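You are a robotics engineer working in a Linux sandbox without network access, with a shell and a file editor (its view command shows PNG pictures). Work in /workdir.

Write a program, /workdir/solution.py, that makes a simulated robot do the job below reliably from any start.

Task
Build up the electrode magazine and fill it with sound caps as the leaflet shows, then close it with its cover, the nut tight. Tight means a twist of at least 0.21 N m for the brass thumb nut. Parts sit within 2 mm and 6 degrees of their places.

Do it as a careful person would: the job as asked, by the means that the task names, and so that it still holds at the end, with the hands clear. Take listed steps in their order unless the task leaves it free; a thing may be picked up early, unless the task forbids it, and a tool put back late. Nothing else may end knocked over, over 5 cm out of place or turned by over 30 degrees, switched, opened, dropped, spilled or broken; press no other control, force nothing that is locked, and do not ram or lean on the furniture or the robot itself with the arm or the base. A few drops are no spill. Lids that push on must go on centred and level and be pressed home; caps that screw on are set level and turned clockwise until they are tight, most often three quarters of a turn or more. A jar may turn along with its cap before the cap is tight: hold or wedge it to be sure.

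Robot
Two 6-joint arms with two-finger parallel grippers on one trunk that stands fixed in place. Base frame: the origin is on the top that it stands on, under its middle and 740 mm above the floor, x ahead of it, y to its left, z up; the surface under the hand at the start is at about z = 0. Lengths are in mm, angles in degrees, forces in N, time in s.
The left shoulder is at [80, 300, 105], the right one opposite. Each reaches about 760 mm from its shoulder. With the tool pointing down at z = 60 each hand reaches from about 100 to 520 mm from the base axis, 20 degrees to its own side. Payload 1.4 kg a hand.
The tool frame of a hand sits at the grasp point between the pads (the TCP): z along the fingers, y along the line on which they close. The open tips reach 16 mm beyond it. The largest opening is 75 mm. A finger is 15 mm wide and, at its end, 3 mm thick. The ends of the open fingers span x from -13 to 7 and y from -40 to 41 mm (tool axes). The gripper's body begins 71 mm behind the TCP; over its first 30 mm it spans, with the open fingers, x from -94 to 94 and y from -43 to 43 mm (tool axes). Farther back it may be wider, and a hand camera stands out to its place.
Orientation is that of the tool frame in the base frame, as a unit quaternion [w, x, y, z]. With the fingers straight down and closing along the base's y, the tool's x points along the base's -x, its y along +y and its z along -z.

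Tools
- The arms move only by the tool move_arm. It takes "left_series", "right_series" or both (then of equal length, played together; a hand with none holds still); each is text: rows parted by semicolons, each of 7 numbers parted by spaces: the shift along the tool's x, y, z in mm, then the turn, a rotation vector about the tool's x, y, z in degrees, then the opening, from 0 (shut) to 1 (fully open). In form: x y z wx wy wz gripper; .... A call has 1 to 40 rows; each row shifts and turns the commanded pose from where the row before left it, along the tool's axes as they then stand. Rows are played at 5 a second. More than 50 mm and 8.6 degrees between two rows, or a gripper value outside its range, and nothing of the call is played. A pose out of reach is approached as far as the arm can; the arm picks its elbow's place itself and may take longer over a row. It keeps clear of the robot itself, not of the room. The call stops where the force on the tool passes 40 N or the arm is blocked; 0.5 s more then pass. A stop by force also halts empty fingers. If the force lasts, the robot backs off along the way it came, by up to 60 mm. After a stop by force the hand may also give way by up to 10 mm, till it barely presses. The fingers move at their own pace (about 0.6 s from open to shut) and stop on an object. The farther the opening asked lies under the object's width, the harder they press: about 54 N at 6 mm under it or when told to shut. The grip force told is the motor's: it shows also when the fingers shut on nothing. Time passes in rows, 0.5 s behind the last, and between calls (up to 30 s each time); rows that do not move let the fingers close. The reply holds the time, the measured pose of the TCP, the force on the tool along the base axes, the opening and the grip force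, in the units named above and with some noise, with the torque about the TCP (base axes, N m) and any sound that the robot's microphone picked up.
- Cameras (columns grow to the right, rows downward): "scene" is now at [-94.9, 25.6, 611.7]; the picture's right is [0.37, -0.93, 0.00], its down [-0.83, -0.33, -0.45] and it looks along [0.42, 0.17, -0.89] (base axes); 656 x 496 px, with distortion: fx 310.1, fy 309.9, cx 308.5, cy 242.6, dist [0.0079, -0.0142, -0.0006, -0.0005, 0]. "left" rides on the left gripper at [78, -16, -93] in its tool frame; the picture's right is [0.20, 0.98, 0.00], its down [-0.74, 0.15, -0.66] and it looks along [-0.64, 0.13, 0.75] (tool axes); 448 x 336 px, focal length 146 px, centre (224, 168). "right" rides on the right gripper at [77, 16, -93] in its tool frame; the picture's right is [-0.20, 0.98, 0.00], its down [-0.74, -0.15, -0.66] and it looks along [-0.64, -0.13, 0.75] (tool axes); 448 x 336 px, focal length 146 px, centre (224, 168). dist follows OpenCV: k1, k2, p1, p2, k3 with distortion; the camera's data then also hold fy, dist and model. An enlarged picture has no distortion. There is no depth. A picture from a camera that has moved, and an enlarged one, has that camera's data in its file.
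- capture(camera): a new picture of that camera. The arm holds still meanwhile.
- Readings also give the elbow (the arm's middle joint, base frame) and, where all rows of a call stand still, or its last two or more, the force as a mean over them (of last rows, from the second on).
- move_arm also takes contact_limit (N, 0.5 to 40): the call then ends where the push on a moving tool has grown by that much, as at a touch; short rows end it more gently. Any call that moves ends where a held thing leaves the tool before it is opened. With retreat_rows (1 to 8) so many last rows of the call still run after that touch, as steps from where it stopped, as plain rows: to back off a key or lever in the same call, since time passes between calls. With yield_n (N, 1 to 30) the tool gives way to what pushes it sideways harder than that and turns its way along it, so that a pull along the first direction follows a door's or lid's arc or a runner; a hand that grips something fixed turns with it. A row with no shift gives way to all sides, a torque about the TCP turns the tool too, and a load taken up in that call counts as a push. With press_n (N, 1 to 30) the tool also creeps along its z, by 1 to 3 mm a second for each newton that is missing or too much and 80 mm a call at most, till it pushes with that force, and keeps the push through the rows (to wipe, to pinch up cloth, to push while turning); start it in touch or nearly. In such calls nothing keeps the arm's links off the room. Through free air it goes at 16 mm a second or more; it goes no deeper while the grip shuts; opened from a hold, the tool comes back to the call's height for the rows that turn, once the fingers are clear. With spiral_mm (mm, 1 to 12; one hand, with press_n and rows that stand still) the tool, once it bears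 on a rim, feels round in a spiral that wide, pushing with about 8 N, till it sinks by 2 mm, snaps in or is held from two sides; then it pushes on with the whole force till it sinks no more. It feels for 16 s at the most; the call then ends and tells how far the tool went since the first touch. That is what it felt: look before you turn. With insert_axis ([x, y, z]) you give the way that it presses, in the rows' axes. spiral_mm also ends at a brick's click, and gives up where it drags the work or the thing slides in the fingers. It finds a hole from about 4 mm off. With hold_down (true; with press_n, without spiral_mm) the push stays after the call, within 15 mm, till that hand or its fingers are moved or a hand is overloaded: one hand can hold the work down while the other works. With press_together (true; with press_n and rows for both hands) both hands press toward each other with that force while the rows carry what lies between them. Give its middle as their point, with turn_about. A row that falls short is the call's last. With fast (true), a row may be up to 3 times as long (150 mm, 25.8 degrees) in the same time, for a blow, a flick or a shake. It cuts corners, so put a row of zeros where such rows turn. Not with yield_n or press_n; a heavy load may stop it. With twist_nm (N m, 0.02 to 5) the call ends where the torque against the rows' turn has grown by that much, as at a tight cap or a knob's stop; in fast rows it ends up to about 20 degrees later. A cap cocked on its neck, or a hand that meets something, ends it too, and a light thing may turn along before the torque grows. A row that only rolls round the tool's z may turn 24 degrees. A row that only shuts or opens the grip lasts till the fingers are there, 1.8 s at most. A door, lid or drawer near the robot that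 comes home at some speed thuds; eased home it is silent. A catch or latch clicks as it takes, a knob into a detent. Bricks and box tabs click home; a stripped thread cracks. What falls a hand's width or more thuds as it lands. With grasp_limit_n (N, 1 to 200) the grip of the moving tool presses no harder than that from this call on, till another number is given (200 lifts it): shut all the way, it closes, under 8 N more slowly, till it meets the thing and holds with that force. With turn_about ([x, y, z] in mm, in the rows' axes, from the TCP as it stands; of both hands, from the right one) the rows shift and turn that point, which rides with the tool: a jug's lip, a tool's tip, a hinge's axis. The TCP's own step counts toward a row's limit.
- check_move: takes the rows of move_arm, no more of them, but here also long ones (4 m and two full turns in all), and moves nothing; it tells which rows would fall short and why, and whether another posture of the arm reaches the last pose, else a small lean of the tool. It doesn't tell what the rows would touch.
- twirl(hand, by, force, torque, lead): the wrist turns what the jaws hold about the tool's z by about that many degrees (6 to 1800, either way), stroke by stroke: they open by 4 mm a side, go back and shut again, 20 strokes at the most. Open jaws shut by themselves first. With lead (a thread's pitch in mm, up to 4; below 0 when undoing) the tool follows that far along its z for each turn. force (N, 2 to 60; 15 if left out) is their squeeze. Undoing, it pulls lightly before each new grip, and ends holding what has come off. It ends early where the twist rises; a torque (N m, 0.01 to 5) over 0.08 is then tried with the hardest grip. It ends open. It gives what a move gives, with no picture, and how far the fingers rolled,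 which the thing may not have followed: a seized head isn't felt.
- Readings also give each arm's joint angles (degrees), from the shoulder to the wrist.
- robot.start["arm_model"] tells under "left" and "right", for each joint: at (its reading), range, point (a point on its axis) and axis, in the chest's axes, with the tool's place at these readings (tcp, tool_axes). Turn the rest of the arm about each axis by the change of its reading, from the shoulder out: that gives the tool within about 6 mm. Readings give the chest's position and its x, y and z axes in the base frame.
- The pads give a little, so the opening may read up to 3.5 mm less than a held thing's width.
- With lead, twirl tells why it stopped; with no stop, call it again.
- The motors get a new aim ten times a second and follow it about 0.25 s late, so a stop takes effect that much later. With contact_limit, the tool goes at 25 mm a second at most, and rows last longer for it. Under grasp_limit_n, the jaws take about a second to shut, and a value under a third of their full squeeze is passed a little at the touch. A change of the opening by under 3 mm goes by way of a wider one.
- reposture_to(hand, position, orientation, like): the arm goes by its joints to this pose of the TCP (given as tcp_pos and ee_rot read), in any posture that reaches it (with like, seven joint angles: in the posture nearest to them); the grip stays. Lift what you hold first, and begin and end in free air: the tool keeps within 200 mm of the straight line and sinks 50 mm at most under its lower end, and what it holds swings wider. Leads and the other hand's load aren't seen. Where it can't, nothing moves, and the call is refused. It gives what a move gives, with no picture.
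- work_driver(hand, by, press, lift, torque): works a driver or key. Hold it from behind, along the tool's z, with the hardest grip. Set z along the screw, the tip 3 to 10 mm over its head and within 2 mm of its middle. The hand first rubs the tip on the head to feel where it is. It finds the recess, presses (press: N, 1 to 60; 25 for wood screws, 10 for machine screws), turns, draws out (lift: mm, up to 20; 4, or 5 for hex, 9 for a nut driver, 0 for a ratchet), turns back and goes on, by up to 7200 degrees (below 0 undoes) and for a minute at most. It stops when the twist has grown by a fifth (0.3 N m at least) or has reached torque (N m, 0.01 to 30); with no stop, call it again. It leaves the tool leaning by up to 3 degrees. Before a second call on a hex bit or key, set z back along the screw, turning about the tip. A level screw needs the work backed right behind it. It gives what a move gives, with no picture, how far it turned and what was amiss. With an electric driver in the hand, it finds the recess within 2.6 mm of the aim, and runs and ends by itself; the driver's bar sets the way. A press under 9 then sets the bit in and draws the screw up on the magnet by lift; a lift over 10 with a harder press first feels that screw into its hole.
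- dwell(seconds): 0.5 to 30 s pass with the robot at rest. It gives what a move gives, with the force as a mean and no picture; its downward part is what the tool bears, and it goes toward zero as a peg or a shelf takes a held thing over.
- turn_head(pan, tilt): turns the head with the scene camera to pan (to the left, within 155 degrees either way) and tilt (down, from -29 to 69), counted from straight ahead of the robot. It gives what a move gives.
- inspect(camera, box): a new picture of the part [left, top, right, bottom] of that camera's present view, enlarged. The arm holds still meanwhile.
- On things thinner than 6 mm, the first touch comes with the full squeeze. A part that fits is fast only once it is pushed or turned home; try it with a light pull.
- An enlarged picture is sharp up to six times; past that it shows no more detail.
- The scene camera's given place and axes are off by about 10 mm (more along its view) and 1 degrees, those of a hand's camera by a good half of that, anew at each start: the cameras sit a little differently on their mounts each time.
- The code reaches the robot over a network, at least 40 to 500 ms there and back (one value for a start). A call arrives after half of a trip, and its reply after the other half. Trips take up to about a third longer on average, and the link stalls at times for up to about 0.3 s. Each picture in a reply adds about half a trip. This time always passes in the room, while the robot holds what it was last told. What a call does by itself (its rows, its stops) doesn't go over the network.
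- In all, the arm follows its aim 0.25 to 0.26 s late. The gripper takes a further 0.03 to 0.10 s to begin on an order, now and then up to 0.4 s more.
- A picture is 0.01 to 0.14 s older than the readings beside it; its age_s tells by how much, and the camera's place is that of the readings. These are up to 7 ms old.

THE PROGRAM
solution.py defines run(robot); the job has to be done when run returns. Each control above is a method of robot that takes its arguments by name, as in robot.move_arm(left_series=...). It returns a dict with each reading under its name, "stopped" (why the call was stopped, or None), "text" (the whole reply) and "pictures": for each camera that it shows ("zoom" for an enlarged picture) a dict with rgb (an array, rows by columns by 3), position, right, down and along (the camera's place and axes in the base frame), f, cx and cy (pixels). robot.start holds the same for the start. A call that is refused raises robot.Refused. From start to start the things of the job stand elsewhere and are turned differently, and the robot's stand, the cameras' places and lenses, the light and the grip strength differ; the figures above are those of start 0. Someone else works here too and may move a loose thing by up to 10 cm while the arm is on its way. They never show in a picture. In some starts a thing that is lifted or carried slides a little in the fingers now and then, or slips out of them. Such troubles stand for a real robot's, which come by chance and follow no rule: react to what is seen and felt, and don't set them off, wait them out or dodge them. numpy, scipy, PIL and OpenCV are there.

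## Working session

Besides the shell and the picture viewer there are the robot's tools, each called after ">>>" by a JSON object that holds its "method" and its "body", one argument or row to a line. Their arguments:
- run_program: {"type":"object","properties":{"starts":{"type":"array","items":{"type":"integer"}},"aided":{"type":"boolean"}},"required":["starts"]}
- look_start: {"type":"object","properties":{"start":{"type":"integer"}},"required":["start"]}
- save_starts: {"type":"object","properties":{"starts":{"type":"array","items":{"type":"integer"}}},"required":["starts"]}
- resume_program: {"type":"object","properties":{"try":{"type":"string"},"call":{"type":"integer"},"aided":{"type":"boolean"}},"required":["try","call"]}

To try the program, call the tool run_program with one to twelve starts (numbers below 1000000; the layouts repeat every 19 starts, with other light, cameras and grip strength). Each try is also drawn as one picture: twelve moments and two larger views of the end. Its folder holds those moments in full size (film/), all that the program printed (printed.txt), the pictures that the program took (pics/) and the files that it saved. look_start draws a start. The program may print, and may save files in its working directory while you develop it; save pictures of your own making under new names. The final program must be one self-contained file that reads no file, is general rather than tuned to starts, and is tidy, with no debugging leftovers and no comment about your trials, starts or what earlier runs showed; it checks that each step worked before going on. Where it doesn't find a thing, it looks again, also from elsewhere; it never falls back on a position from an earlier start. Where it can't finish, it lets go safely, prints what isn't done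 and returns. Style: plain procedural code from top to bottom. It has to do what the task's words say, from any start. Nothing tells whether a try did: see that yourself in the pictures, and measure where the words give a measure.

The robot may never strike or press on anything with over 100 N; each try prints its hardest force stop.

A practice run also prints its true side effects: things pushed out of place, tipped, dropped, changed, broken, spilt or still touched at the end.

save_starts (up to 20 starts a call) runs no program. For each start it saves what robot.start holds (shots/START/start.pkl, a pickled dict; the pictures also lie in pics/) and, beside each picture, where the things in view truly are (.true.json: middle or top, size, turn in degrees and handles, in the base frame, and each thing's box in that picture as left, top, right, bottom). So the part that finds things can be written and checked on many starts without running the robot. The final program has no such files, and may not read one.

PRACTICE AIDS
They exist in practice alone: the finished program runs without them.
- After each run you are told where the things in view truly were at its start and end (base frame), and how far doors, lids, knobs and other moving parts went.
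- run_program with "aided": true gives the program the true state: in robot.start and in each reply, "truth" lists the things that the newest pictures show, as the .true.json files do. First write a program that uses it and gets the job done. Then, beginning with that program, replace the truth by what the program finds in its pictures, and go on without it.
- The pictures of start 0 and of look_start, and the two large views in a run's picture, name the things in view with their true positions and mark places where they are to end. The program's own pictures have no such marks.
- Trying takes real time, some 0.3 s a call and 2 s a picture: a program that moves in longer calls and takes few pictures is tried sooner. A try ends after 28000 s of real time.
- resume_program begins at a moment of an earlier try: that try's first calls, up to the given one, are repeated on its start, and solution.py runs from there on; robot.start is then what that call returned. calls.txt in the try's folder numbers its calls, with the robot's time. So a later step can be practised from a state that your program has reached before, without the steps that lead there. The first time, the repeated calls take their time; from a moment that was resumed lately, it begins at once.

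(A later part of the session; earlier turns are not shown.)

>>> {"method": "run_program", "body": {
  "starts": [100,101,102,103,104,105,106,107,108,109,110,111]
}}

```text
start 100: the program ran to its end; ended at 1686 s after 1585 calls; force stops 0; side effects: none; picture: runs/039_start100/film.png
truly, at the start (base frame, mm): black cap carrier middle [168.0, -23.0, 13.0], turned -68.0 degrees; red end stop middle [488.0, -274.0, 11.0], turned 164.0 degrees; domed copper cap middle [183.0, -209.0, 11.0], turned 11.0 degrees; pointed silver cap middle [248.0, -398.0, 16.0], turned 45.0 degrees; domed copper cap middle [326.0, -550.0, 15.0], turned -127.0 degrees; pointed silver cap middle [445.0, -434.0, 12.0], turned -175.0 degrees; pointed silver cap middle [184.0, -658.0, 12.0], turned -83.0 degrees; domed copper cap middle [483.0, -376.0, 11.0], turned 154.0 degrees; domed copper cap middle [256.0, -470.0, 15.0], turned -128.0 degrees; pointed silver cap middle [429.0, -319.0, 12.0], turned 89.0 degrees; domed copper cap middle [504.0, -133.0, 11.0], turned 85.0 degrees; clear magazine cover middle [292.0, 218.0, 8.0], turned 11.0 degrees; brass thumb nut middle [471.0, 9.0, 9.0], turned 52.0 degrees; burnt welding cap middle [284.0, -507.0, 14.0], turned -82.0 degrees; blue cap tray middle [305.0, -479.0, 5.0], turned -82.0 degrees; burnt welding cap middle [319.0, -405.0, 14.0], turned -82.0 degrees
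truly, at the end (base frame, mm): black cap carrier middle [315.0, -240.0, 37.0], turned -90.0 degrees; red end stop middle [257.0, -240.0, 35.0], turned 125.0 degrees; domed copper cap middle [266.0, -272.0, 35.0], turned -107.0 degrees; domed copper cap middle [291.0, -293.0, 35.0], turned 17.0 degrees; pointed silver cap middle [290.0, -187.0, 36.0], turned -12.0 degrees; domed copper cap middle [353.0, -196.0, 35.0], turned -67.0 degrees; pointed silver cap middle [323.0, -297.0, 36.0], turned 175.0 degrees; pointed silver cap middle [370.0, -223.0, 36.0], turned -27.0 degrees; domed copper cap middle [266.0, -209.0, 35.0], turned -21.0 degrees; domed copper cap middle [353.0, -283.0, 35.0], turned -85.0 degrees; pointed silver cap middle [370.0, -256.0, 36.0], turned 124.0 degrees; domed copper cap middle [323.0, -182.0, 35.0], turned -4.0 degrees; clear magazine cover middle [315.0, -240.0, 57.0], turned -40.0 degrees; brass thumb nut middle [315.0, -240.0, 74.0], turned 1.0 degrees
The magazine is filled and closed; the nut took a twist of 0.40 N m.

start 101: the program ran to its end; ended at 1623 s after 1046 calls; force stops 0; side effects: none; picture: runs/039_start101/film.png
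truly, at the start (base frame, mm): black cap carrier middle [154.0, -169.0, 13.0], turned -7.0 degrees; red end stop middle [684.0, -238.0, 11.0], turned -23.0 degrees; domed copper cap middle [614.0, -107.0, 11.0], turned 96.0 degrees; domed copper cap middle [315.0, -336.0, 11.0], turned 150.0 degrees; pointed silver cap middle [484.0, -88.0, 12.0], turned 84.0 degrees; domed copper cap middle [425.0, -421.0, 11.0], turned -10.0 degrees; pointed silver cap middle [384.0, -304.0, 12.0], turned 6.0 degrees; pointed silver cap middle [538.0, -323.0, 16.0], turned 126.0 degrees; domed copper cap middle [650.0, -161.0, 11.0], turned 110.0 degrees; domed copper cap middle [511.0, -383.0, 15.0], turned -25.0 degrees; pointed silver cap middle [668.0, -346.0, 16.0], turned 16.0 degrees; domed copper cap middle [473.0, -40.0, 11.0], turned -106.0 degrees; clear magazine cover middle [142.0, 145.0, 8.0], turned -107.0 degrees; brass thumb nut middle [564.0, -66.0, 9.0], turned 159.0 degrees; burnt welding cap middle [532.0, -250.0, 14.0], turned -45.0 degrees; blue cap tray middle [566.0, -318.0, 5.0], turned -45.0 degrees
truly, at the end (base frame, mm): black cap carrier middle [392.0, -160.0, 37.0], turned -45.0 degrees; red end stop middle [351.0, -200.0, 35.0], turned -66.0 degrees; domed copper cap middle [450.0, -164.0, 35.0], turned 95.0 degrees; domed copper cap middle [358.0, -113.0, 35.0], turned -172.0 degrees; pointed silver cap middle [420.0, -109.0, 36.0], turned 88.0 degrees; domed copper cap middle [336.0, -172.0, 35.0], turned 23.0 degrees; pointed silver cap middle [338.0, -139.0, 36.0], turned -9.0 degrees; pointed silver cap middle [439.0, -194.0, 36.0], turned -169.0 degrees; domed copper cap middle [380.0, -216.0, 35.0], turned 83.0 degrees; domed copper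 cap middle [413.0, -214.0, 35.0], turned -50.0 degrees; pointed silver cap middle [443.0, -132.0, 36.0], turned 63.0 degrees; domed copper cap middle [389.0, -102.0, 35.0], turned -89.0 degrees; clear magazine cover middle [392.0, -159.0, 57.0], turned -157.0 degrees; brass thumb nut middle [392.0, -159.0, 74.0], turned -39.0 degrees
The magazine is filled and closed; the nut took a twist of 0.45 N m.

start 102: the program ran to its end; ended at 1371 s after 1020 calls; force stops 0; side effects: none; picture: runs/039_start102/film.png
truly, at the start (base frame, mm): black cap carrier middle [113.0, 148.0, 13.0], turned -132.0 degrees; red end stop middle [555.0, -108.0, 11.0], turned 39.0 degrees; domed copper cap middle [266.0, -342.0, 11.0], turned -19.0 degrees; domed copper cap middle [498.0, -92.0, 11.0], turned 132.0 degrees; pointed silver cap middle [646.0, -167.0, 12.0], turned -129.0 degrees; domed copper cap middle [707.0, -422.0, 11.0], turned -85.0 degrees; pointed silver cap middle [457.0, -266.0, 12.0], turned 30.0 degrees; pointed silver cap middle [287.0, -65.0, 12.0], turned -29.0 degrees; domed copper cap middle [231.0, -148.0, 11.0], turned 153.0 degrees; domed copper cap middle [536.0, -382.0, 15.0], turned 49.0 degrees; pointed silver cap middle [623.0, -349.0, 16.0], turned -13.0 degrees; domed copper cap middle [363.0, -300.0, 11.0], turned 100.0 degrees; clear magazine cover middle [360.0, 109.0, 8.0], turned 4.0 degrees; brass thumb nut middle [520.0, -5.0, 9.0], turned -154.0 degrees; burnt welding cap middle [532.0, -250.0, 14.0], turned -45.0 degrees; blue cap tray middle [566.0, -318.0, 5.0], turned -45.0 degrees
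truly, at the end (base frame, mm): black cap carrier middle [392.0, -160.0, 37.0], turned -45.0 degrees; red end stop middle [351.0, -200.0, 35.0], turned 42.0 degrees; domed copper cap middle [380.0, -216.0, 35.0], turned 12.0 degrees; domed copper cap middle [388.0, -101.0, 35.0], turned 150.0 degrees; pointed silver cap middle [421.0, -108.0, 36.0], turned -109.0 degrees; domed copper cap middle [336.0, -172.0, 35.0], turned -18.0 degrees; pointed silver cap middle [338.0, -139.0, 36.0], turned 164.0 degrees; pointed silver cap middle [439.0, -194.0, 36.0], turned 130.0 degrees; domed copper cap middle [413.0, -214.0, 35.0], turned 157.0 degrees; domed copper cap middle [450.0, -164.0, 35.0], turned 33.0 degrees; pointed silver cap middle [443.0, -132.0, 36.0], turned 7.0 degrees; domed copper cap middle [358.0, -113.0, 35.0], turned 90.0 degrees; clear magazine cover middle [392.0, -159.0, 57.0], turned -19.0 degrees; brass thumb nut middle [392.0, -159.0, 74.0], turned 141.0 degrees
The magazine is filled and closed; the nut took a twist of 0.53 N m.

start 103: the program ran to its end; ended at 1213 s after 884 calls; force stops 0; side effects: none; picture: runs/039_start103/film.png
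truly, at the start (base frame, mm): black cap carrier middle [195.0, 8.0, 13.0], turned 4.0 degrees; red end stop middle [439.0, -196.0, 11.0], turned -4.0 degrees; domed copper cap middle [474.0, -193.0, 11.0], turned 94.0 degrees; pointed silver cap middle [396.0, -452.0, 16.0], turned -118.0 degrees; domed copper cap middle [499.0, -248.0, 11.0], turned 114.0 degrees; pointed silver cap middle [159.0, -558.0, 12.0], turned -112.0 degrees; pointed silver cap middle [314.0, -117.0, 12.0], turned 62.0 degrees; domed copper cap middle [155.0, -453.0, 11.0], turned 80.0 degrees; domed copper cap middle [210.0, -277.0, 11.0], turned -121.0 degrees; pointed silver cap middle [458.0, -362.0, 8.0], turned -54.0 degrees; domed copper cap middle [363.0, -556.0, 15.0], turned -130.0 degrees; clear magazine cover middle [452.0, 173.0, 8.0], turned -18.0 degrees; brass thumb nut middle [507.0, -107.0, 9.0], turned -65.0 degrees; burnt welding cap middle [356.0, -416.0, 14.0], turned -86.0 degrees; blue cap tray middle [337.0, -489.0, 5.0], turned -86.0 degrees; burnt welding cap middle [314.0, -515.0, 14.0], turned -86.0 degrees
truly, at the end (base frame, mm): black cap carrier middle [314.0, -240.0, 37.0], turned -90.0 degrees; red end stop middle [257.0, -240.0, 35.0], turned -10.0 degrees; domed copper cap middle [323.0, -183.0, 35.0], turned -29.0 degrees; domed copper cap middle [352.0, -284.0, 35.0], turned 75.0 degrees; pointed silver cap middle [290.0, -188.0, 36.0], turned -78.0 degrees; domed copper cap middle [266.0, -209.0, 35.0], turned 27.0 degrees; pointed silver cap middle [370.0, -224.0, 36.0], turned 3.0 degrees; pointed silver cap middle [323.0, -298.0, 36.0], turned -26.0 degrees; domed copper cap middle [353.0, -196.0, 35.0], turned -167.0 degrees; domed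 copper cap middle [290.0, -293.0, 35.0], turned -107.0 degrees; domed copper cap middle [266.0, -271.0, 35.0], turned -73.0 degrees; clear magazine cover middle [315.0, -240.0, 57.0], turned -65.0 degrees; brass thumb nut middle [315.0, -240.0, 74.0], turned -91.0 degrees
The magazine is filled and closed; the nut took a twist of 0.39 N m.

start 104: the program ran to its end; ended at 1257 s after 846 calls; force stops 0; side effects: none; picture: runs/039_start104/film.png
truly, at the start (base frame, mm): black cap carrier middle [536.0, 278.0, 13.0], turned -123.0 degrees; red end stop middle [136.0, 178.0, 11.0], turned -98.0 degrees; domed copper cap middle [183.0, 195.0, 11.0], turned -169.0 degrees; domed copper cap middle [544.0, 113.0, 11.0], turned -130.0 degrees; pointed silver cap middle [167.0, -98.0, 16.0], turned -172.0 degrees; domed copper cap middle [464.0, -43.0, 11.0], turned -155.0 degrees; pointed silver cap middle [123.0, -141.0, 12.0], turned -96.0 degrees; pointed silver cap middle [99.0, 131.0, 12.0], turned 58.0 degrees; domed copper cap middle [392.0, -63.0, 11.0], turned -90.0 degrees; domed copper cap middle [219.0, 237.0, 11.0], turned -39.0 degrees; pointed silver cap middle [339.0, -126.0, 12.0], turned 20.0 degrees; domed copper cap middle [260.0, 91.0, 8.0], turned -32.0 degrees; clear magazine cover middle [754.0, 378.0, 8.0], turned -136.0 degrees; brass thumb nut middle [418.0, 21.0, 9.0], turned 126.0 degrees; hand brush middle [297.0, -524.0, 39.0], turned -57.0 degrees; blue cap tray middle [212.0, -35.0, 5.0], turned -135.0 degrees
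truly, at the end (base frame, mm): black cap carrier middle [371.0, 138.0, 37.0], turned -135.0 degrees; red end stop middle [330.0, 179.0, 35.0], turned -137.0 degrees; domed copper cap middle [314.0, 151.0, 35.0], turned 171.0 degrees; domed copper cap middle [367.0, 80.0, 35.0], turned -154.0 degrees; pointed silver cap middle [391.0, 193.0, 36.0], turned -63.0 degrees; domed copper cap middle [359.0, 195.0, 35.0], turned 67.0 degrees; pointed silver cap middle [422.0, 110.0, 36.0], turned -15.0 degrees; pointed silver cap middle [336.0, 92.0, 36.0], turned 75.0 degrees; domed copper cap middle [429.0, 142.0, 35.0], turned -74.0 degrees; domed copper cap middle [417.0, 173.0, 35.0], turned -65.0 degrees; pointed silver cap middle [399.0, 87.0, 36.0], turned 36.0 degrees; domed copper cap middle [316.0, 118.0, 35.0], turned -161.0 degrees; clear magazine cover middle [371.0, 138.0, 57.0], turned -119.0 degrees; brass thumb nut middle [371.0, 138.0, 74.0], turned -86.0 degrees
The magazine is filled and closed; the nut took a twist of 0.42 N m.

start 105: the program ran to its end; ended at 1346 s after 833 calls; force stops 0; side effects: none; picture: runs/039_start105/film.png
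truly, at the start (base frame, mm): black cap carrier middle [357.0, 370.0, 13.0], turned 37.0 degrees; red end stop middle [378.0, 5.0, 11.0], turned 167.0 degrees; domed copper cap middle [72.0, -151.0, 11.0], turned -85.0 degrees; domed copper cap middle [438.0, 43.0, 11.0], turned 116.0 degrees; pointed silver cap middle [232.0, 259.0, 12.0], turned -140.0 degrees; domed copper cap middle [204.0, -129.0, 15.0], turned 172.0 degrees; pointed silver cap middle [296.0, 277.0, 12.0], turned 94.0 degrees; pointed silver cap middle [332.0, 27.0, 12.0], turned 15.0 degrees; domed copper cap middle [554.0, 99.0, 11.0], turned -92.0 degrees; domed copper cap middle [401.0, -120.0, 11.0], turned -8.0 degrees; pointed silver cap middle [192.0, 42.0, 16.0], turned 130.0 degrees; domed copper cap middle [484.0, 71.0, 11.0], turned -91.0 degrees; clear magazine cover middle [745.0, 452.0, 8.0], turned 20.0 degrees; brass thumb nut middle [495.0, 234.0, 9.0], turned -174.0 degrees; hand brush middle [297.0, -524.0, 39.0], turned -57.0 degrees; burnt welding cap middle [280.0, -2.0, 14.0], turned -135.0 degrees
truly, at the end (base frame, mm): black cap carrier middle [371.0, 138.0, 37.0], turned -135.0 degrees; red end stop middle [330.0, 179.0, 35.0], turned -156.0 degrees; domed copper cap middle [314.0, 150.0, 35.0], turned 19.0 degrees; domed copper cap middle [317.0, 118.0, 35.0], turned 131.0 degrees; pointed silver cap middle [398.0, 87.0, 36.0], turned 135.0 degrees; pointed silver cap middle [391.0, 192.0, 36.0], turned 85.0 degrees; pointed silver cap middle [336.0, 92.0, 36.0], turned -59.0 degrees; domed copper cap middle [367.0, 80.0, 35.0], turned -101.0 degrees; domed copper cap middle [417.0, 173.0, 35.0], turned 26.0 degrees; pointed silver cap middle [422.0,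 110.0, 36.0], turned 140.0 degrees; domed copper cap middle [358.0, 195.0, 35.0], turned -67.0 degrees; clear magazine cover middle [371.0, 138.0, 57.0], turned 18.0 degrees; brass thumb nut middle [371.0, 138.0, 74.0], turned 144.0 degrees
The magazine is filled and closed; the nut took a twist of 0.45 N m.

start 106: the program ran to its end; ended at 1151 s after 809 calls; force stops 0; side effects: none; picture: runs/039_start106/film.png
truly, at the start (base frame, mm): black cap carrier middle [414.0, 357.0, 13.0], turned 42.0 degrees; red end stop middle [455.0, -54.0, 11.0], turned 72.0 degrees; domed copper cap middle [280.0, 210.0, 11.0], turned -178.0 degrees; domed copper cap middle [445.0, 8.0, 11.0], turned -115.0 degrees; pointed silver cap middle [127.0, 170.0, 12.0], turned -100.0 degrees; domed copper cap middle [414.0, -68.0, 11.0], turned 62.0 degrees; pointed silver cap middle [250.0, 111.0, 12.0], turned 143.0 degrees; pointed silver cap middle [187.0, 69.0, 16.0], turned -139.0 degrees; domed copper cap middle [104.0, 50.0, 11.0], turned -135.0 degrees; domed copper cap middle [259.0, 261.0, 11.0], turned 93.0 degrees; pointed silver cap middle [380.0, -103.0, 12.0], turned 58.0 degrees; domed copper cap middle [519.0, 9.0, 11.0], turned -144.0 degrees; clear magazine cover middle [629.0, 413.0, 8.0], turned -129.0 degrees; brass thumb nut middle [596.0, 90.0, 9.0], turned 176.0 degrees; hand brush middle [297.0, -524.0, 39.0], turned -57.0 degrees; leaflet middle [652.0, -80.0, 133.0], turned -128.0 degrees
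truly, at the end (base frame, mm): black cap carrier middle [371.0, 138.0, 37.0], turned -135.0 degrees; red end stop middle [330.0, 179.0, 35.0], turned 89.0 degrees; domed copper cap middle [314.0, 150.0, 35.0], turned -161.0 degrees; domed copper cap middle [417.0, 173.0, 35.0], turned -91.0 degrees; pointed silver cap middle [391.0, 192.0, 36.0], turned -3.0 degrees; domed copper cap middle [429.0, 142.0, 35.0], turned 79.0 degrees; pointed silver cap middle [336.0, 92.0, 36.0], turned 68.0 degrees; pointed silver cap middle [399.0, 87.0, 36.0], turned -116.0 degrees; domed copper cap middle [359.0, 195.0, 35.0], turned -66.0 degrees; domed copper cap middle [317.0, 118.0, 35.0], turned 54.0 degrees; pointed silver cap middle [421.0, 110.0, 36.0], turned 79.0 degrees; domed copper cap middle [367.0, 80.0, 35.0], turned -128.0 degrees; clear magazine cover middle [371.0, 138.0, 57.0], turned -171.0 degrees; brass thumb nut middle [371.0, 138.0, 74.0], turned -5.0 degrees
The magazine is filled and closed; the nut took a twist of 0.44 N m.

start 107: the program ran to its end; ended at 1339 s after 941 calls; force stops 0; side effects: none; picture: runs/039_start107/film.png
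truly, at the start (base frame, mm): black cap carrier middle [604.0, 200.0, 13.0], turned -20.0 degrees; red end stop middle [497.0, 72.0, 11.0], turned 117.0 degrees; domed copper cap middle [467.0, 69.0, 8.0], turned -138.0 degrees; domed copper cap middle [311.0, -212.0, 11.0], turned -32.0 degrees; pointed silver cap middle [-19.0, -78.0, 12.0], turned -76.0 degrees; domed copper cap middle [178.0, 250.0, 11.0], turned -142.0 degrees; pointed silver cap middle [252.0, -53.0, 16.0], turned -66.0 degrees; pointed silver cap middle [511.0, -25.0, 12.0], turned -3.0 degrees; domed copper cap middle [235.0, 215.0, 11.0], turned 124.0 degrees; domed copper cap middle [182.0, 156.0, 11.0], turned -133.0 degrees; pointed silver cap middle [407.0, -73.0, 12.0], turned -97.0 degrees; domed copper cap middle [238.0, -164.0, 15.0], turned 146.0 degrees; clear magazine cover middle [711.0, 391.0, 8.0], turned 129.0 degrees; brass thumb nut middle [264.0, 255.0, 9.0], turned 9.0 degrees; burnt welding cap middle [302.0, -2.0, 14.0], turned -135.0 degrees; blue cap tray middle [234.0, -36.0, 5.0], turned -135.0 degrees
truly, at the end (base frame, mm): black cap carrier middle [371.0, 138.0, 37.0], turned -135.0 degrees; red end stop middle [330.0, 180.0, 35.0], turned 83.0 degrees; domed copper cap middle [366.0, 80.0, 35.0], turned -106.0 degrees; domed copper cap middle [417.0, 172.0, 35.0], turned 2.0 degrees; pointed silver cap middle [398.0, 87.0, 36.0], turned -14.0 degrees; domed copper cap middle [314.0, 151.0, 35.0], turned 114.0 degrees; pointed silver cap middle [335.0, 92.0, 36.0], turned -49.0 degrees; pointed silver cap middle [392.0, 192.0, 36.0], turned 28.0 degrees; domed copper cap middle [359.0, 195.0, 35.0], turned -146.0 degrees; domed copper cap middle [316.0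, 118.0, 35.0], turned -133.0 degrees; pointed silver cap middle [421.0, 110.0, 36.0], turned -58.0 degrees; domed copper cap middle [429.0, 141.0, 35.0], turned -155.0 degrees; clear magazine cover middle [371.0, 138.0, 57.0], turned 146.0 degrees; brass thumb nut middle [371.0, 138.0, 74.0], turned 53.0 degrees
The magazine is filled and closed; the nut took a twist of 0.39 N m.

start 108: the program ran to its end; ended at 1237 s after 939 calls; force stops 0; side effects: none; picture: runs/039_start108/film.png
truly, at the start (base frame, mm): black cap carrier middle [139.0, -34.0, 13.0], turned -175.0 degrees; domed copper cap middle [492.0, -364.0, 11.0], turned -66.0 degrees; domed copper cap middle [468.0, -228.0, 11.0], turned 78.0 degrees; pointed silver cap middle [326.0, -585.0, 16.0], turned -8.0 degrees; domed copper cap middle [296.0, -677.0, 11.0], turned 26.0 degrees; pointed silver cap middle [229.0, -523.0, 16.0], turned -118.0 degrees; pointed silver cap middle [483.0, -325.0, 12.0], turned 170.0 degrees; domed copper cap middle [293.0, -423.0, 15.0], turned 118.0 degrees; domed copper cap middle [435.0, -349.0, 11.0], turned 121.0 degrees; pointed silver cap middle [245.0, -486.0, 16.0], turned -143.0 degrees; domed copper cap middle [484.0, -278.0, 11.0], turned 112.0 degrees; clear magazine cover middle [232.0, 203.0, 8.0], turned 41.0 degrees; brass thumb nut middle [436.0, 27.0, 9.0], turned -4.0 degrees; burnt welding cap middle [344.0, -423.0, 14.0], turned -90.0 degrees; blue cap tray middle [319.0, -495.0, 5.0], turned -90.0 degrees; burnt welding cap middle [295.0, -519.0, 14.0], turned -90.0 degrees
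truly, at the end (base frame, mm): black cap carrier middle [315.0, -240.0, 37.0], turned -91.0 degrees; red end stop middle [257.0, -240.0, 35.0], turned 124.0 degrees; domed copper cap middle [354.0, -197.0, 35.0], turned 15.0 degrees; domed copper cap middle [290.0, -293.0, 35.0], turned -34.0 degrees; pointed silver cap middle [371.0, -225.0, 36.0], turned 112.0 degrees; domed copper cap middle [266.0, -271.0, 35.0], turned 98.0 degrees; pointed silver cap middle [292.0, -187.0, 36.0], turned 148.0 degrees; domed copper cap middle [324.0, -183.0, 35.0], turned -123.0 degrees; domed copper cap middle [352.0, -285.0, 35.0], turned -180.0 degrees; pointed silver cap middle [322.0, -298.0, 36.0], turned -147.0 degrees; domed copper cap middle [266.0, -208.0, 35.0], turned 69.0 degrees; clear magazine cover middle [315.0, -240.0, 57.0], turned -17.0 degrees; brass thumb nut middle [315.0, -240.0, 74.0], turned -49.0 degrees
The magazine is filled and closed; the nut took a twist of 0.41 N m.

start 109: the program ran to its end; ended at 3179 s after 2494 calls; force stops 0; side effects: none; picture: runs/039_start109/film.png
truly, at the start (base frame, mm): black cap carrier middle [377.0, 326.0, 13.0], turned 53.0 degrees; red end stop middle [315.0, -133.0, 11.0], turned -12.0 degrees; domed copper cap middle [172.0, -169.0, 15.0], turned -143.0 degrees; domed copper cap middle [309.0, -207.0, 11.0], turned 154.0 degrees; pointed silver cap middle [142.0, 104.0, 12.0], turned 170.0 degrees; domed copper cap middle [285.0, -258.0, 11.0], turned 4.0 degrees; pointed silver cap middle [461.0, 178.0, 12.0], turned 75.0 degrees; pointed silver cap middle [239.0, 27.0, 12.0], turned -139.0 degrees; domed copper cap middle [267.0, -195.0, 11.0], turned 153.0 degrees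; domed copper cap middle [12.0, -146.0, 11.0], turned -142.0 degrees; pointed silver cap middle [502.0, 94.0, 12.0], turned 32.0 degrees; domed copper cap middle [153.0, -13.0, 15.0], turned -58.0 degrees; clear magazine cover middle [672.0, 332.0, 8.0], turned -2.0 degrees; brass thumb nut middle [365.0, -45.0, 9.0], turned 11.0 degrees; blue cap tray middle [177.0, -71.0, 5.0], turned -135.0 degrees; burnt welding cap middle [245.0, -37.0, 14.0], turned -135.0 degrees
truly, at the end (base frame, mm): black cap carrier middle [335.0, 103.0, 37.0], turned -136.0 degrees; red end stop middle [295.0, 144.0, 35.0], turned -3.0 degrees; domed copper cap middle [281.0, 83.0, 35.0], turned -92.0 degrees; domed copper cap middle [331.0, 44.0, 35.0], turned -155.0 degrees; pointed silver cap middle [301.0, 57.0, 36.0], turned -179.0 degrees; domed copper cap middle [279.0, 115.0, 35.0], turned 44.0 degrees; pointed silver cap middle [363.0, 51.0, 36.0], turned 16.0 degrees; pointed silver cap middle [356.0, 157.0, 36.0], turned -126.0 degrees; domed copper cap middle [393.0, 106.0, 35.0], turned 173.0 degrees; domed copper cap middle [323.0, 159.0, 35.0], turned -111.0 degrees; pointed silver cap middle [386.0, 75.0, 36.0], turned 27.0 degrees; domed copper cap middle [382.0, 137.0, 35.0], turned -20.0 degrees; clear magazine cover middle [336.0, 103.0, 57.0], turned -35.0 degrees; brass thumb nut middle [336.0, 103.0, 81.0], turned 139.0 degrees
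Not done: 1 x thumb nut not in place.
Not done: the nut is not tight.

start 110: the program ran to its end; ended at 1378 s after 839 calls; force stops 0; side effects: none; picture: runs/039_start110/film.png
truly, at the start (base frame, mm): black cap carrier middle [380.0, 367.0, 13.0], turned 94.0 degrees; red end stop middle [147.0, -144.0, 15.0], turned 107.0 degrees; domed copper cap middle [218.0, -115.0, 15.0], turned 94.0 degrees; domed copper cap middle [209.0, 178.0, 11.0], turned -141.0 degrees; pointed silver cap middle [262.0, 254.0, 12.0], turned 141.0 degrees; domed copper cap middle [368.0, -53.0, 11.0], turned 130.0 degrees; pointed silver cap middle [336.0, -98.0, 8.0], turned -143.0 degrees; pointed silver cap middle [293.0, -153.0, 12.0], turned 138.0 degrees; domed copper cap middle [433.0, -92.0, 11.0], turned -112.0 degrees; domed copper cap middle [414.0, -6.0, 11.0], turned 163.0 degrees; pointed silver cap middle [243.0, -218.0, 12.0], turned -15.0 degrees; domed copper cap middle [292.0, -17.0, 11.0], turned -18.0 degrees; clear magazine cover middle [717.0, 379.0, 8.0], turned -162.0 degrees; brass thumb nut middle [471.0, 229.0, 9.0], turned -101.0 degrees; burnt welding cap middle [245.0, -37.0, 14.0], turned -135.0 degrees; hand brush middle [262.0, -559.0, 39.0], turned -57.0 degrees
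truly, at the end (base frame, mm): black cap carrier middle [335.0, 103.0, 37.0], turned -135.0 degrees; red end stop middle [295.0, 143.0, 35.0], turned -165.0 degrees; domed copper cap middle [382.0, 137.0, 35.0], turned 134.0 degrees; domed copper cap middle [323.0, 159.0, 35.0], turned -129.0 degrees; pointed silver cap middle [356.0, 157.0, 36.0], turned 124.0 degrees; domed copper cap middle [279.0, 115.0, 35.0], turned 134.0 degrees; pointed silver cap middle [300.0, 57.0, 36.0], turned 125.0 degrees; pointed silver cap middle [363.0, 52.0, 36.0], turned 161.0 degrees; domed copper cap middle [393.0, 107.0, 35.0], turned -94.0 degrees; domed copper cap middle [331.0, 45.0, 35.0], turned 159.0 degrees; pointed silver cap middle [386.0, 75.0, 36.0], turned 11.0 degrees; domed copper cap middle [281.0, 82.0, 35.0], turned 71.0 degrees; clear magazine cover middle [336.0, 102.0, 57.0], turned -171.0 degrees; brass thumb nut middle [336.0, 103.0, 74.0], turned -162.0 degrees
The magazine is filled and closed; the nut took a twist of 0.40 N m.

start 111: the program ran to its end; ended at 1836 s after 1307 calls; force stops 2, the hardest at 40 N; side effects: none; picture: runs/039_start111/film.png
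truly, at the start (base frame, mm): black cap carrier middle [146.0, -147.0, 13.0], turned 136.0 degrees; red end stop middle [413.0, -369.0, 11.0], turned -169.0 degrees; domed copper cap middle [699.0, -452.0, 11.0], turned 10.0 degrees; domed copper cap middle [567.0, -82.0, 11.0], turned 53.0 degrees; pointed silver cap middle [295.0, -347.0, 12.0], turned -67.0 degrees; domed copper cap middle [486.0, -351.0, 15.0], turned -21.0 degrees; pointed silver cap middle [419.0, -281.0, 12.0], turned 32.0 degrees; pointed silver cap middle [719.0, -181.0, 12.0], turned 1.0 degrees; domed copper cap middle [547.0, -44.0, 11.0], turned -87.0 degrees; domed copper cap middle [478.0, -514.0, 11.0], turned -19.0 degrees; pointed silver cap middle [673.0, -207.0, 12.0], turned -28.0 degrees; domed copper cap middle [525.0, -96.0, 11.0], turned -150.0 degrees; clear magazine cover middle [238.0, 126.0, 8.0], turned -23.0 degrees; brass thumb nut middle [407.0, 7.0, 9.0], turned 56.0 degrees; burnt welding cap middle [532.0, -250.0, 14.0], turned -45.0 degrees; blue cap tray middle [566.0, -318.0, 5.0], turned -45.0 degrees
truly, at the end (base frame, mm): black cap carrier middle [392.0, -159.0, 37.0], turned -45.0 degrees; red end stop middle [351.0, -200.0, 35.0], turned -178.0 degrees; domed copper cap middle [335.0, -172.0, 35.0], turned 99.0 degrees; domed copper cap middle [412.0, -213.0, 35.0], turned 22.0 degrees; pointed silver cap middle [337.0, -139.0, 36.0], turned -11.0 degrees; domed copper cap middle [380.0, -216.0, 35.0], turned -49.0 degrees; pointed silver cap middle [438.0, -194.0, 36.0], turned 109.0 degrees; pointed silver cap middle [419.0, -108.0, 36.0], turned -23.0 degrees; domed copper cap middle [388.0, -101.0, 35.0], turned -106.0 degrees; domed copper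 cap middle [357.0, -113.0, 35.0], turned 39.0 degrees; pointed silver cap middle [443.0, -131.0, 36.0], turned -43.0 degrees; domed copper cap middle [450.0, -163.0, 35.0], turned -150.0 degrees; clear magazine cover middle [393.0, -159.0, 57.0], turned -60.0 degrees; brass thumb nut middle [392.0, -159.0, 74.0], turned -146.0 degrees; white spatter guard middle [-297.0, 424.0, 8.0], turned -45.0 degrees
The magazine is filled and closed; the nut took a twist of 0.38 N m.
```

```bash
cd /workdir && cat runs/039_start109/printed.txt && ls runs/039_start109 && ls runs/039_start109/pics | wc -l && wc runs/039_start109/calls.txt && grep -n "twirl" runs/039_start109/calls.txt | cut -c1-220 | head -80
```

```text
Not done: 1 x thumb nut not in place.
Not done: the nut is not tight.
calls.txt
film
film.png
pics
printed.txt
solution.py
1724
 2494  9976 54988 runs/039_start109/calls.txt
```

View /workdir/runs/039_start109/film.png

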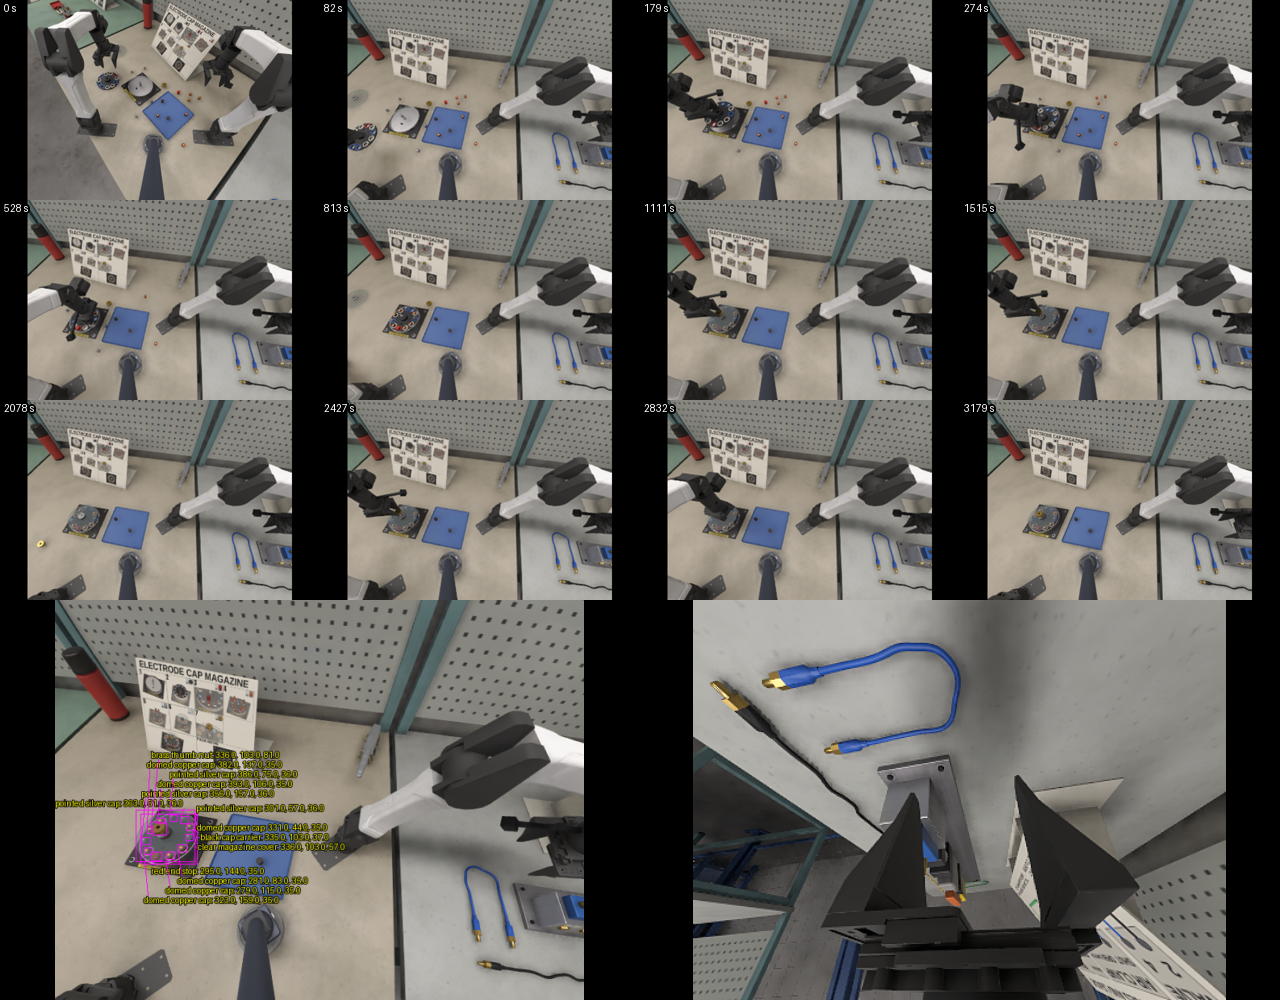

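```bash
cd /workdir && ls src && grep -n "^def " solution.py | awk -F'[: (]' '{printf "%s:%s ", $1, $3}'
```

```text
p1_geometry.py
p2_shapes.py
p3_vision.py
p4_filter.py
p5_motion.py
p6_room.py
p7_survey.py
p8_plan.py
p9_handle.py
pa_nut.py
pz_run.py
34:shift 40:turn 51:nudge 61:step_between 67:place 72:length 76:heading 80:lean 84:link_frames 93:forward 97:inverse 115:joint_room 122:gravity_torques 133:tool_turn 138:read_joints 174:circle 181:segment 187:turned_outline 212:behind_disc 219:behind_post 223:housing_outline 241:carrier_outline 247:cover_outline 253:outline_of 268:finger_points 273:open_fingers_outline 290:make_view 306:pixels 310:sample 318:hide 326:projected 333:visible_rows 340:doubled 345:edge_support 351:nearest_edges 369:refine 398:search 453:forget 462:unsettle 467:anchor 473:base_error 477:joint_errors 482:true_tool 486:tool_pose 491:rough_joints 497:exact_joints 505:camera_mount 509:camera_pose 518:camera_slopes 531:adjoint 537:spread_about 543:correct 554:find 578:find_fingers 593:snap 614:hide_gripper 634:note_joints 639:note 648:friction_lead 658:resync 672:rows_along 685:commands_for 697:follow 731:is_allowed 749:small_turns 762:aim 786:lower 798:new_arm 806:new_job 840:cells 845:patch 854:distance_to 858:is_lying 862:middle 866:solids 883:map_room 892:hand_balls 899:link_balls 906:clearance 915:own_gap 927:ground_gap 941:face 954:close_up 961:from_above 965:at_height 970:colour_at 974:on_the_top 979:guess_housing 995:find_housing 1013:robot_shadow 1025:largest_part 1030:opened 1034:map_ground 1053:round_places 1064:ring_colours 1068:find_carrier 1082:new_thing 1089:find_discs 1110:resting_poses 1125:kind_by_colour 1136:find_resting 1150:likely_spots 1176:wanted 1181:find_small_parts 1207:top_picture 1216:survey 1256:lifted 1265:pose_costs 1285:squared_hold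 1293:tools_at 1301:grasp_poses 1325:seat_options 1335:nearer_hand 1339:free_spots 1351:relay_options 1370:failure_costs 1376:plan_grasp 1399:is_pinched 1404:plan_drag 1431:held_balls 1440:hold_of 1444:path_gap 1457:raised_joints 1462:folded_joints 1467:travel 1483:park 1495:body_points 1502:look 1508:look_at_magazine 1524:viewpoints 1540:calibrate 1557:search_with_hands 1581:look_at_part 1601:look_at_held 1617:is_holding 1622:move_tool 1628:back_off 1634:approach 1680:draw_nearer 1703:grip 1718:let_go 1725:set_down 1751:held_offset 1756:line_up 1787:put_in 1811:is_seen_seated 1823:look_from_elsewhere 1842:nut_pose 1846:stroke_yaws 1854:turn_hand 1859:turn_nut 1870:nut_height 1879:start_thread 1896:regrip_nut 1913:twist_felt 1922:tighten 1933:run_down 1960:seat_pose 1966:free_rings 1971:plan_for 1978:count_as_seated 1986:seat_part 2014:next_plan 2027:fetch 2053:clear_hands 2063:run 
```

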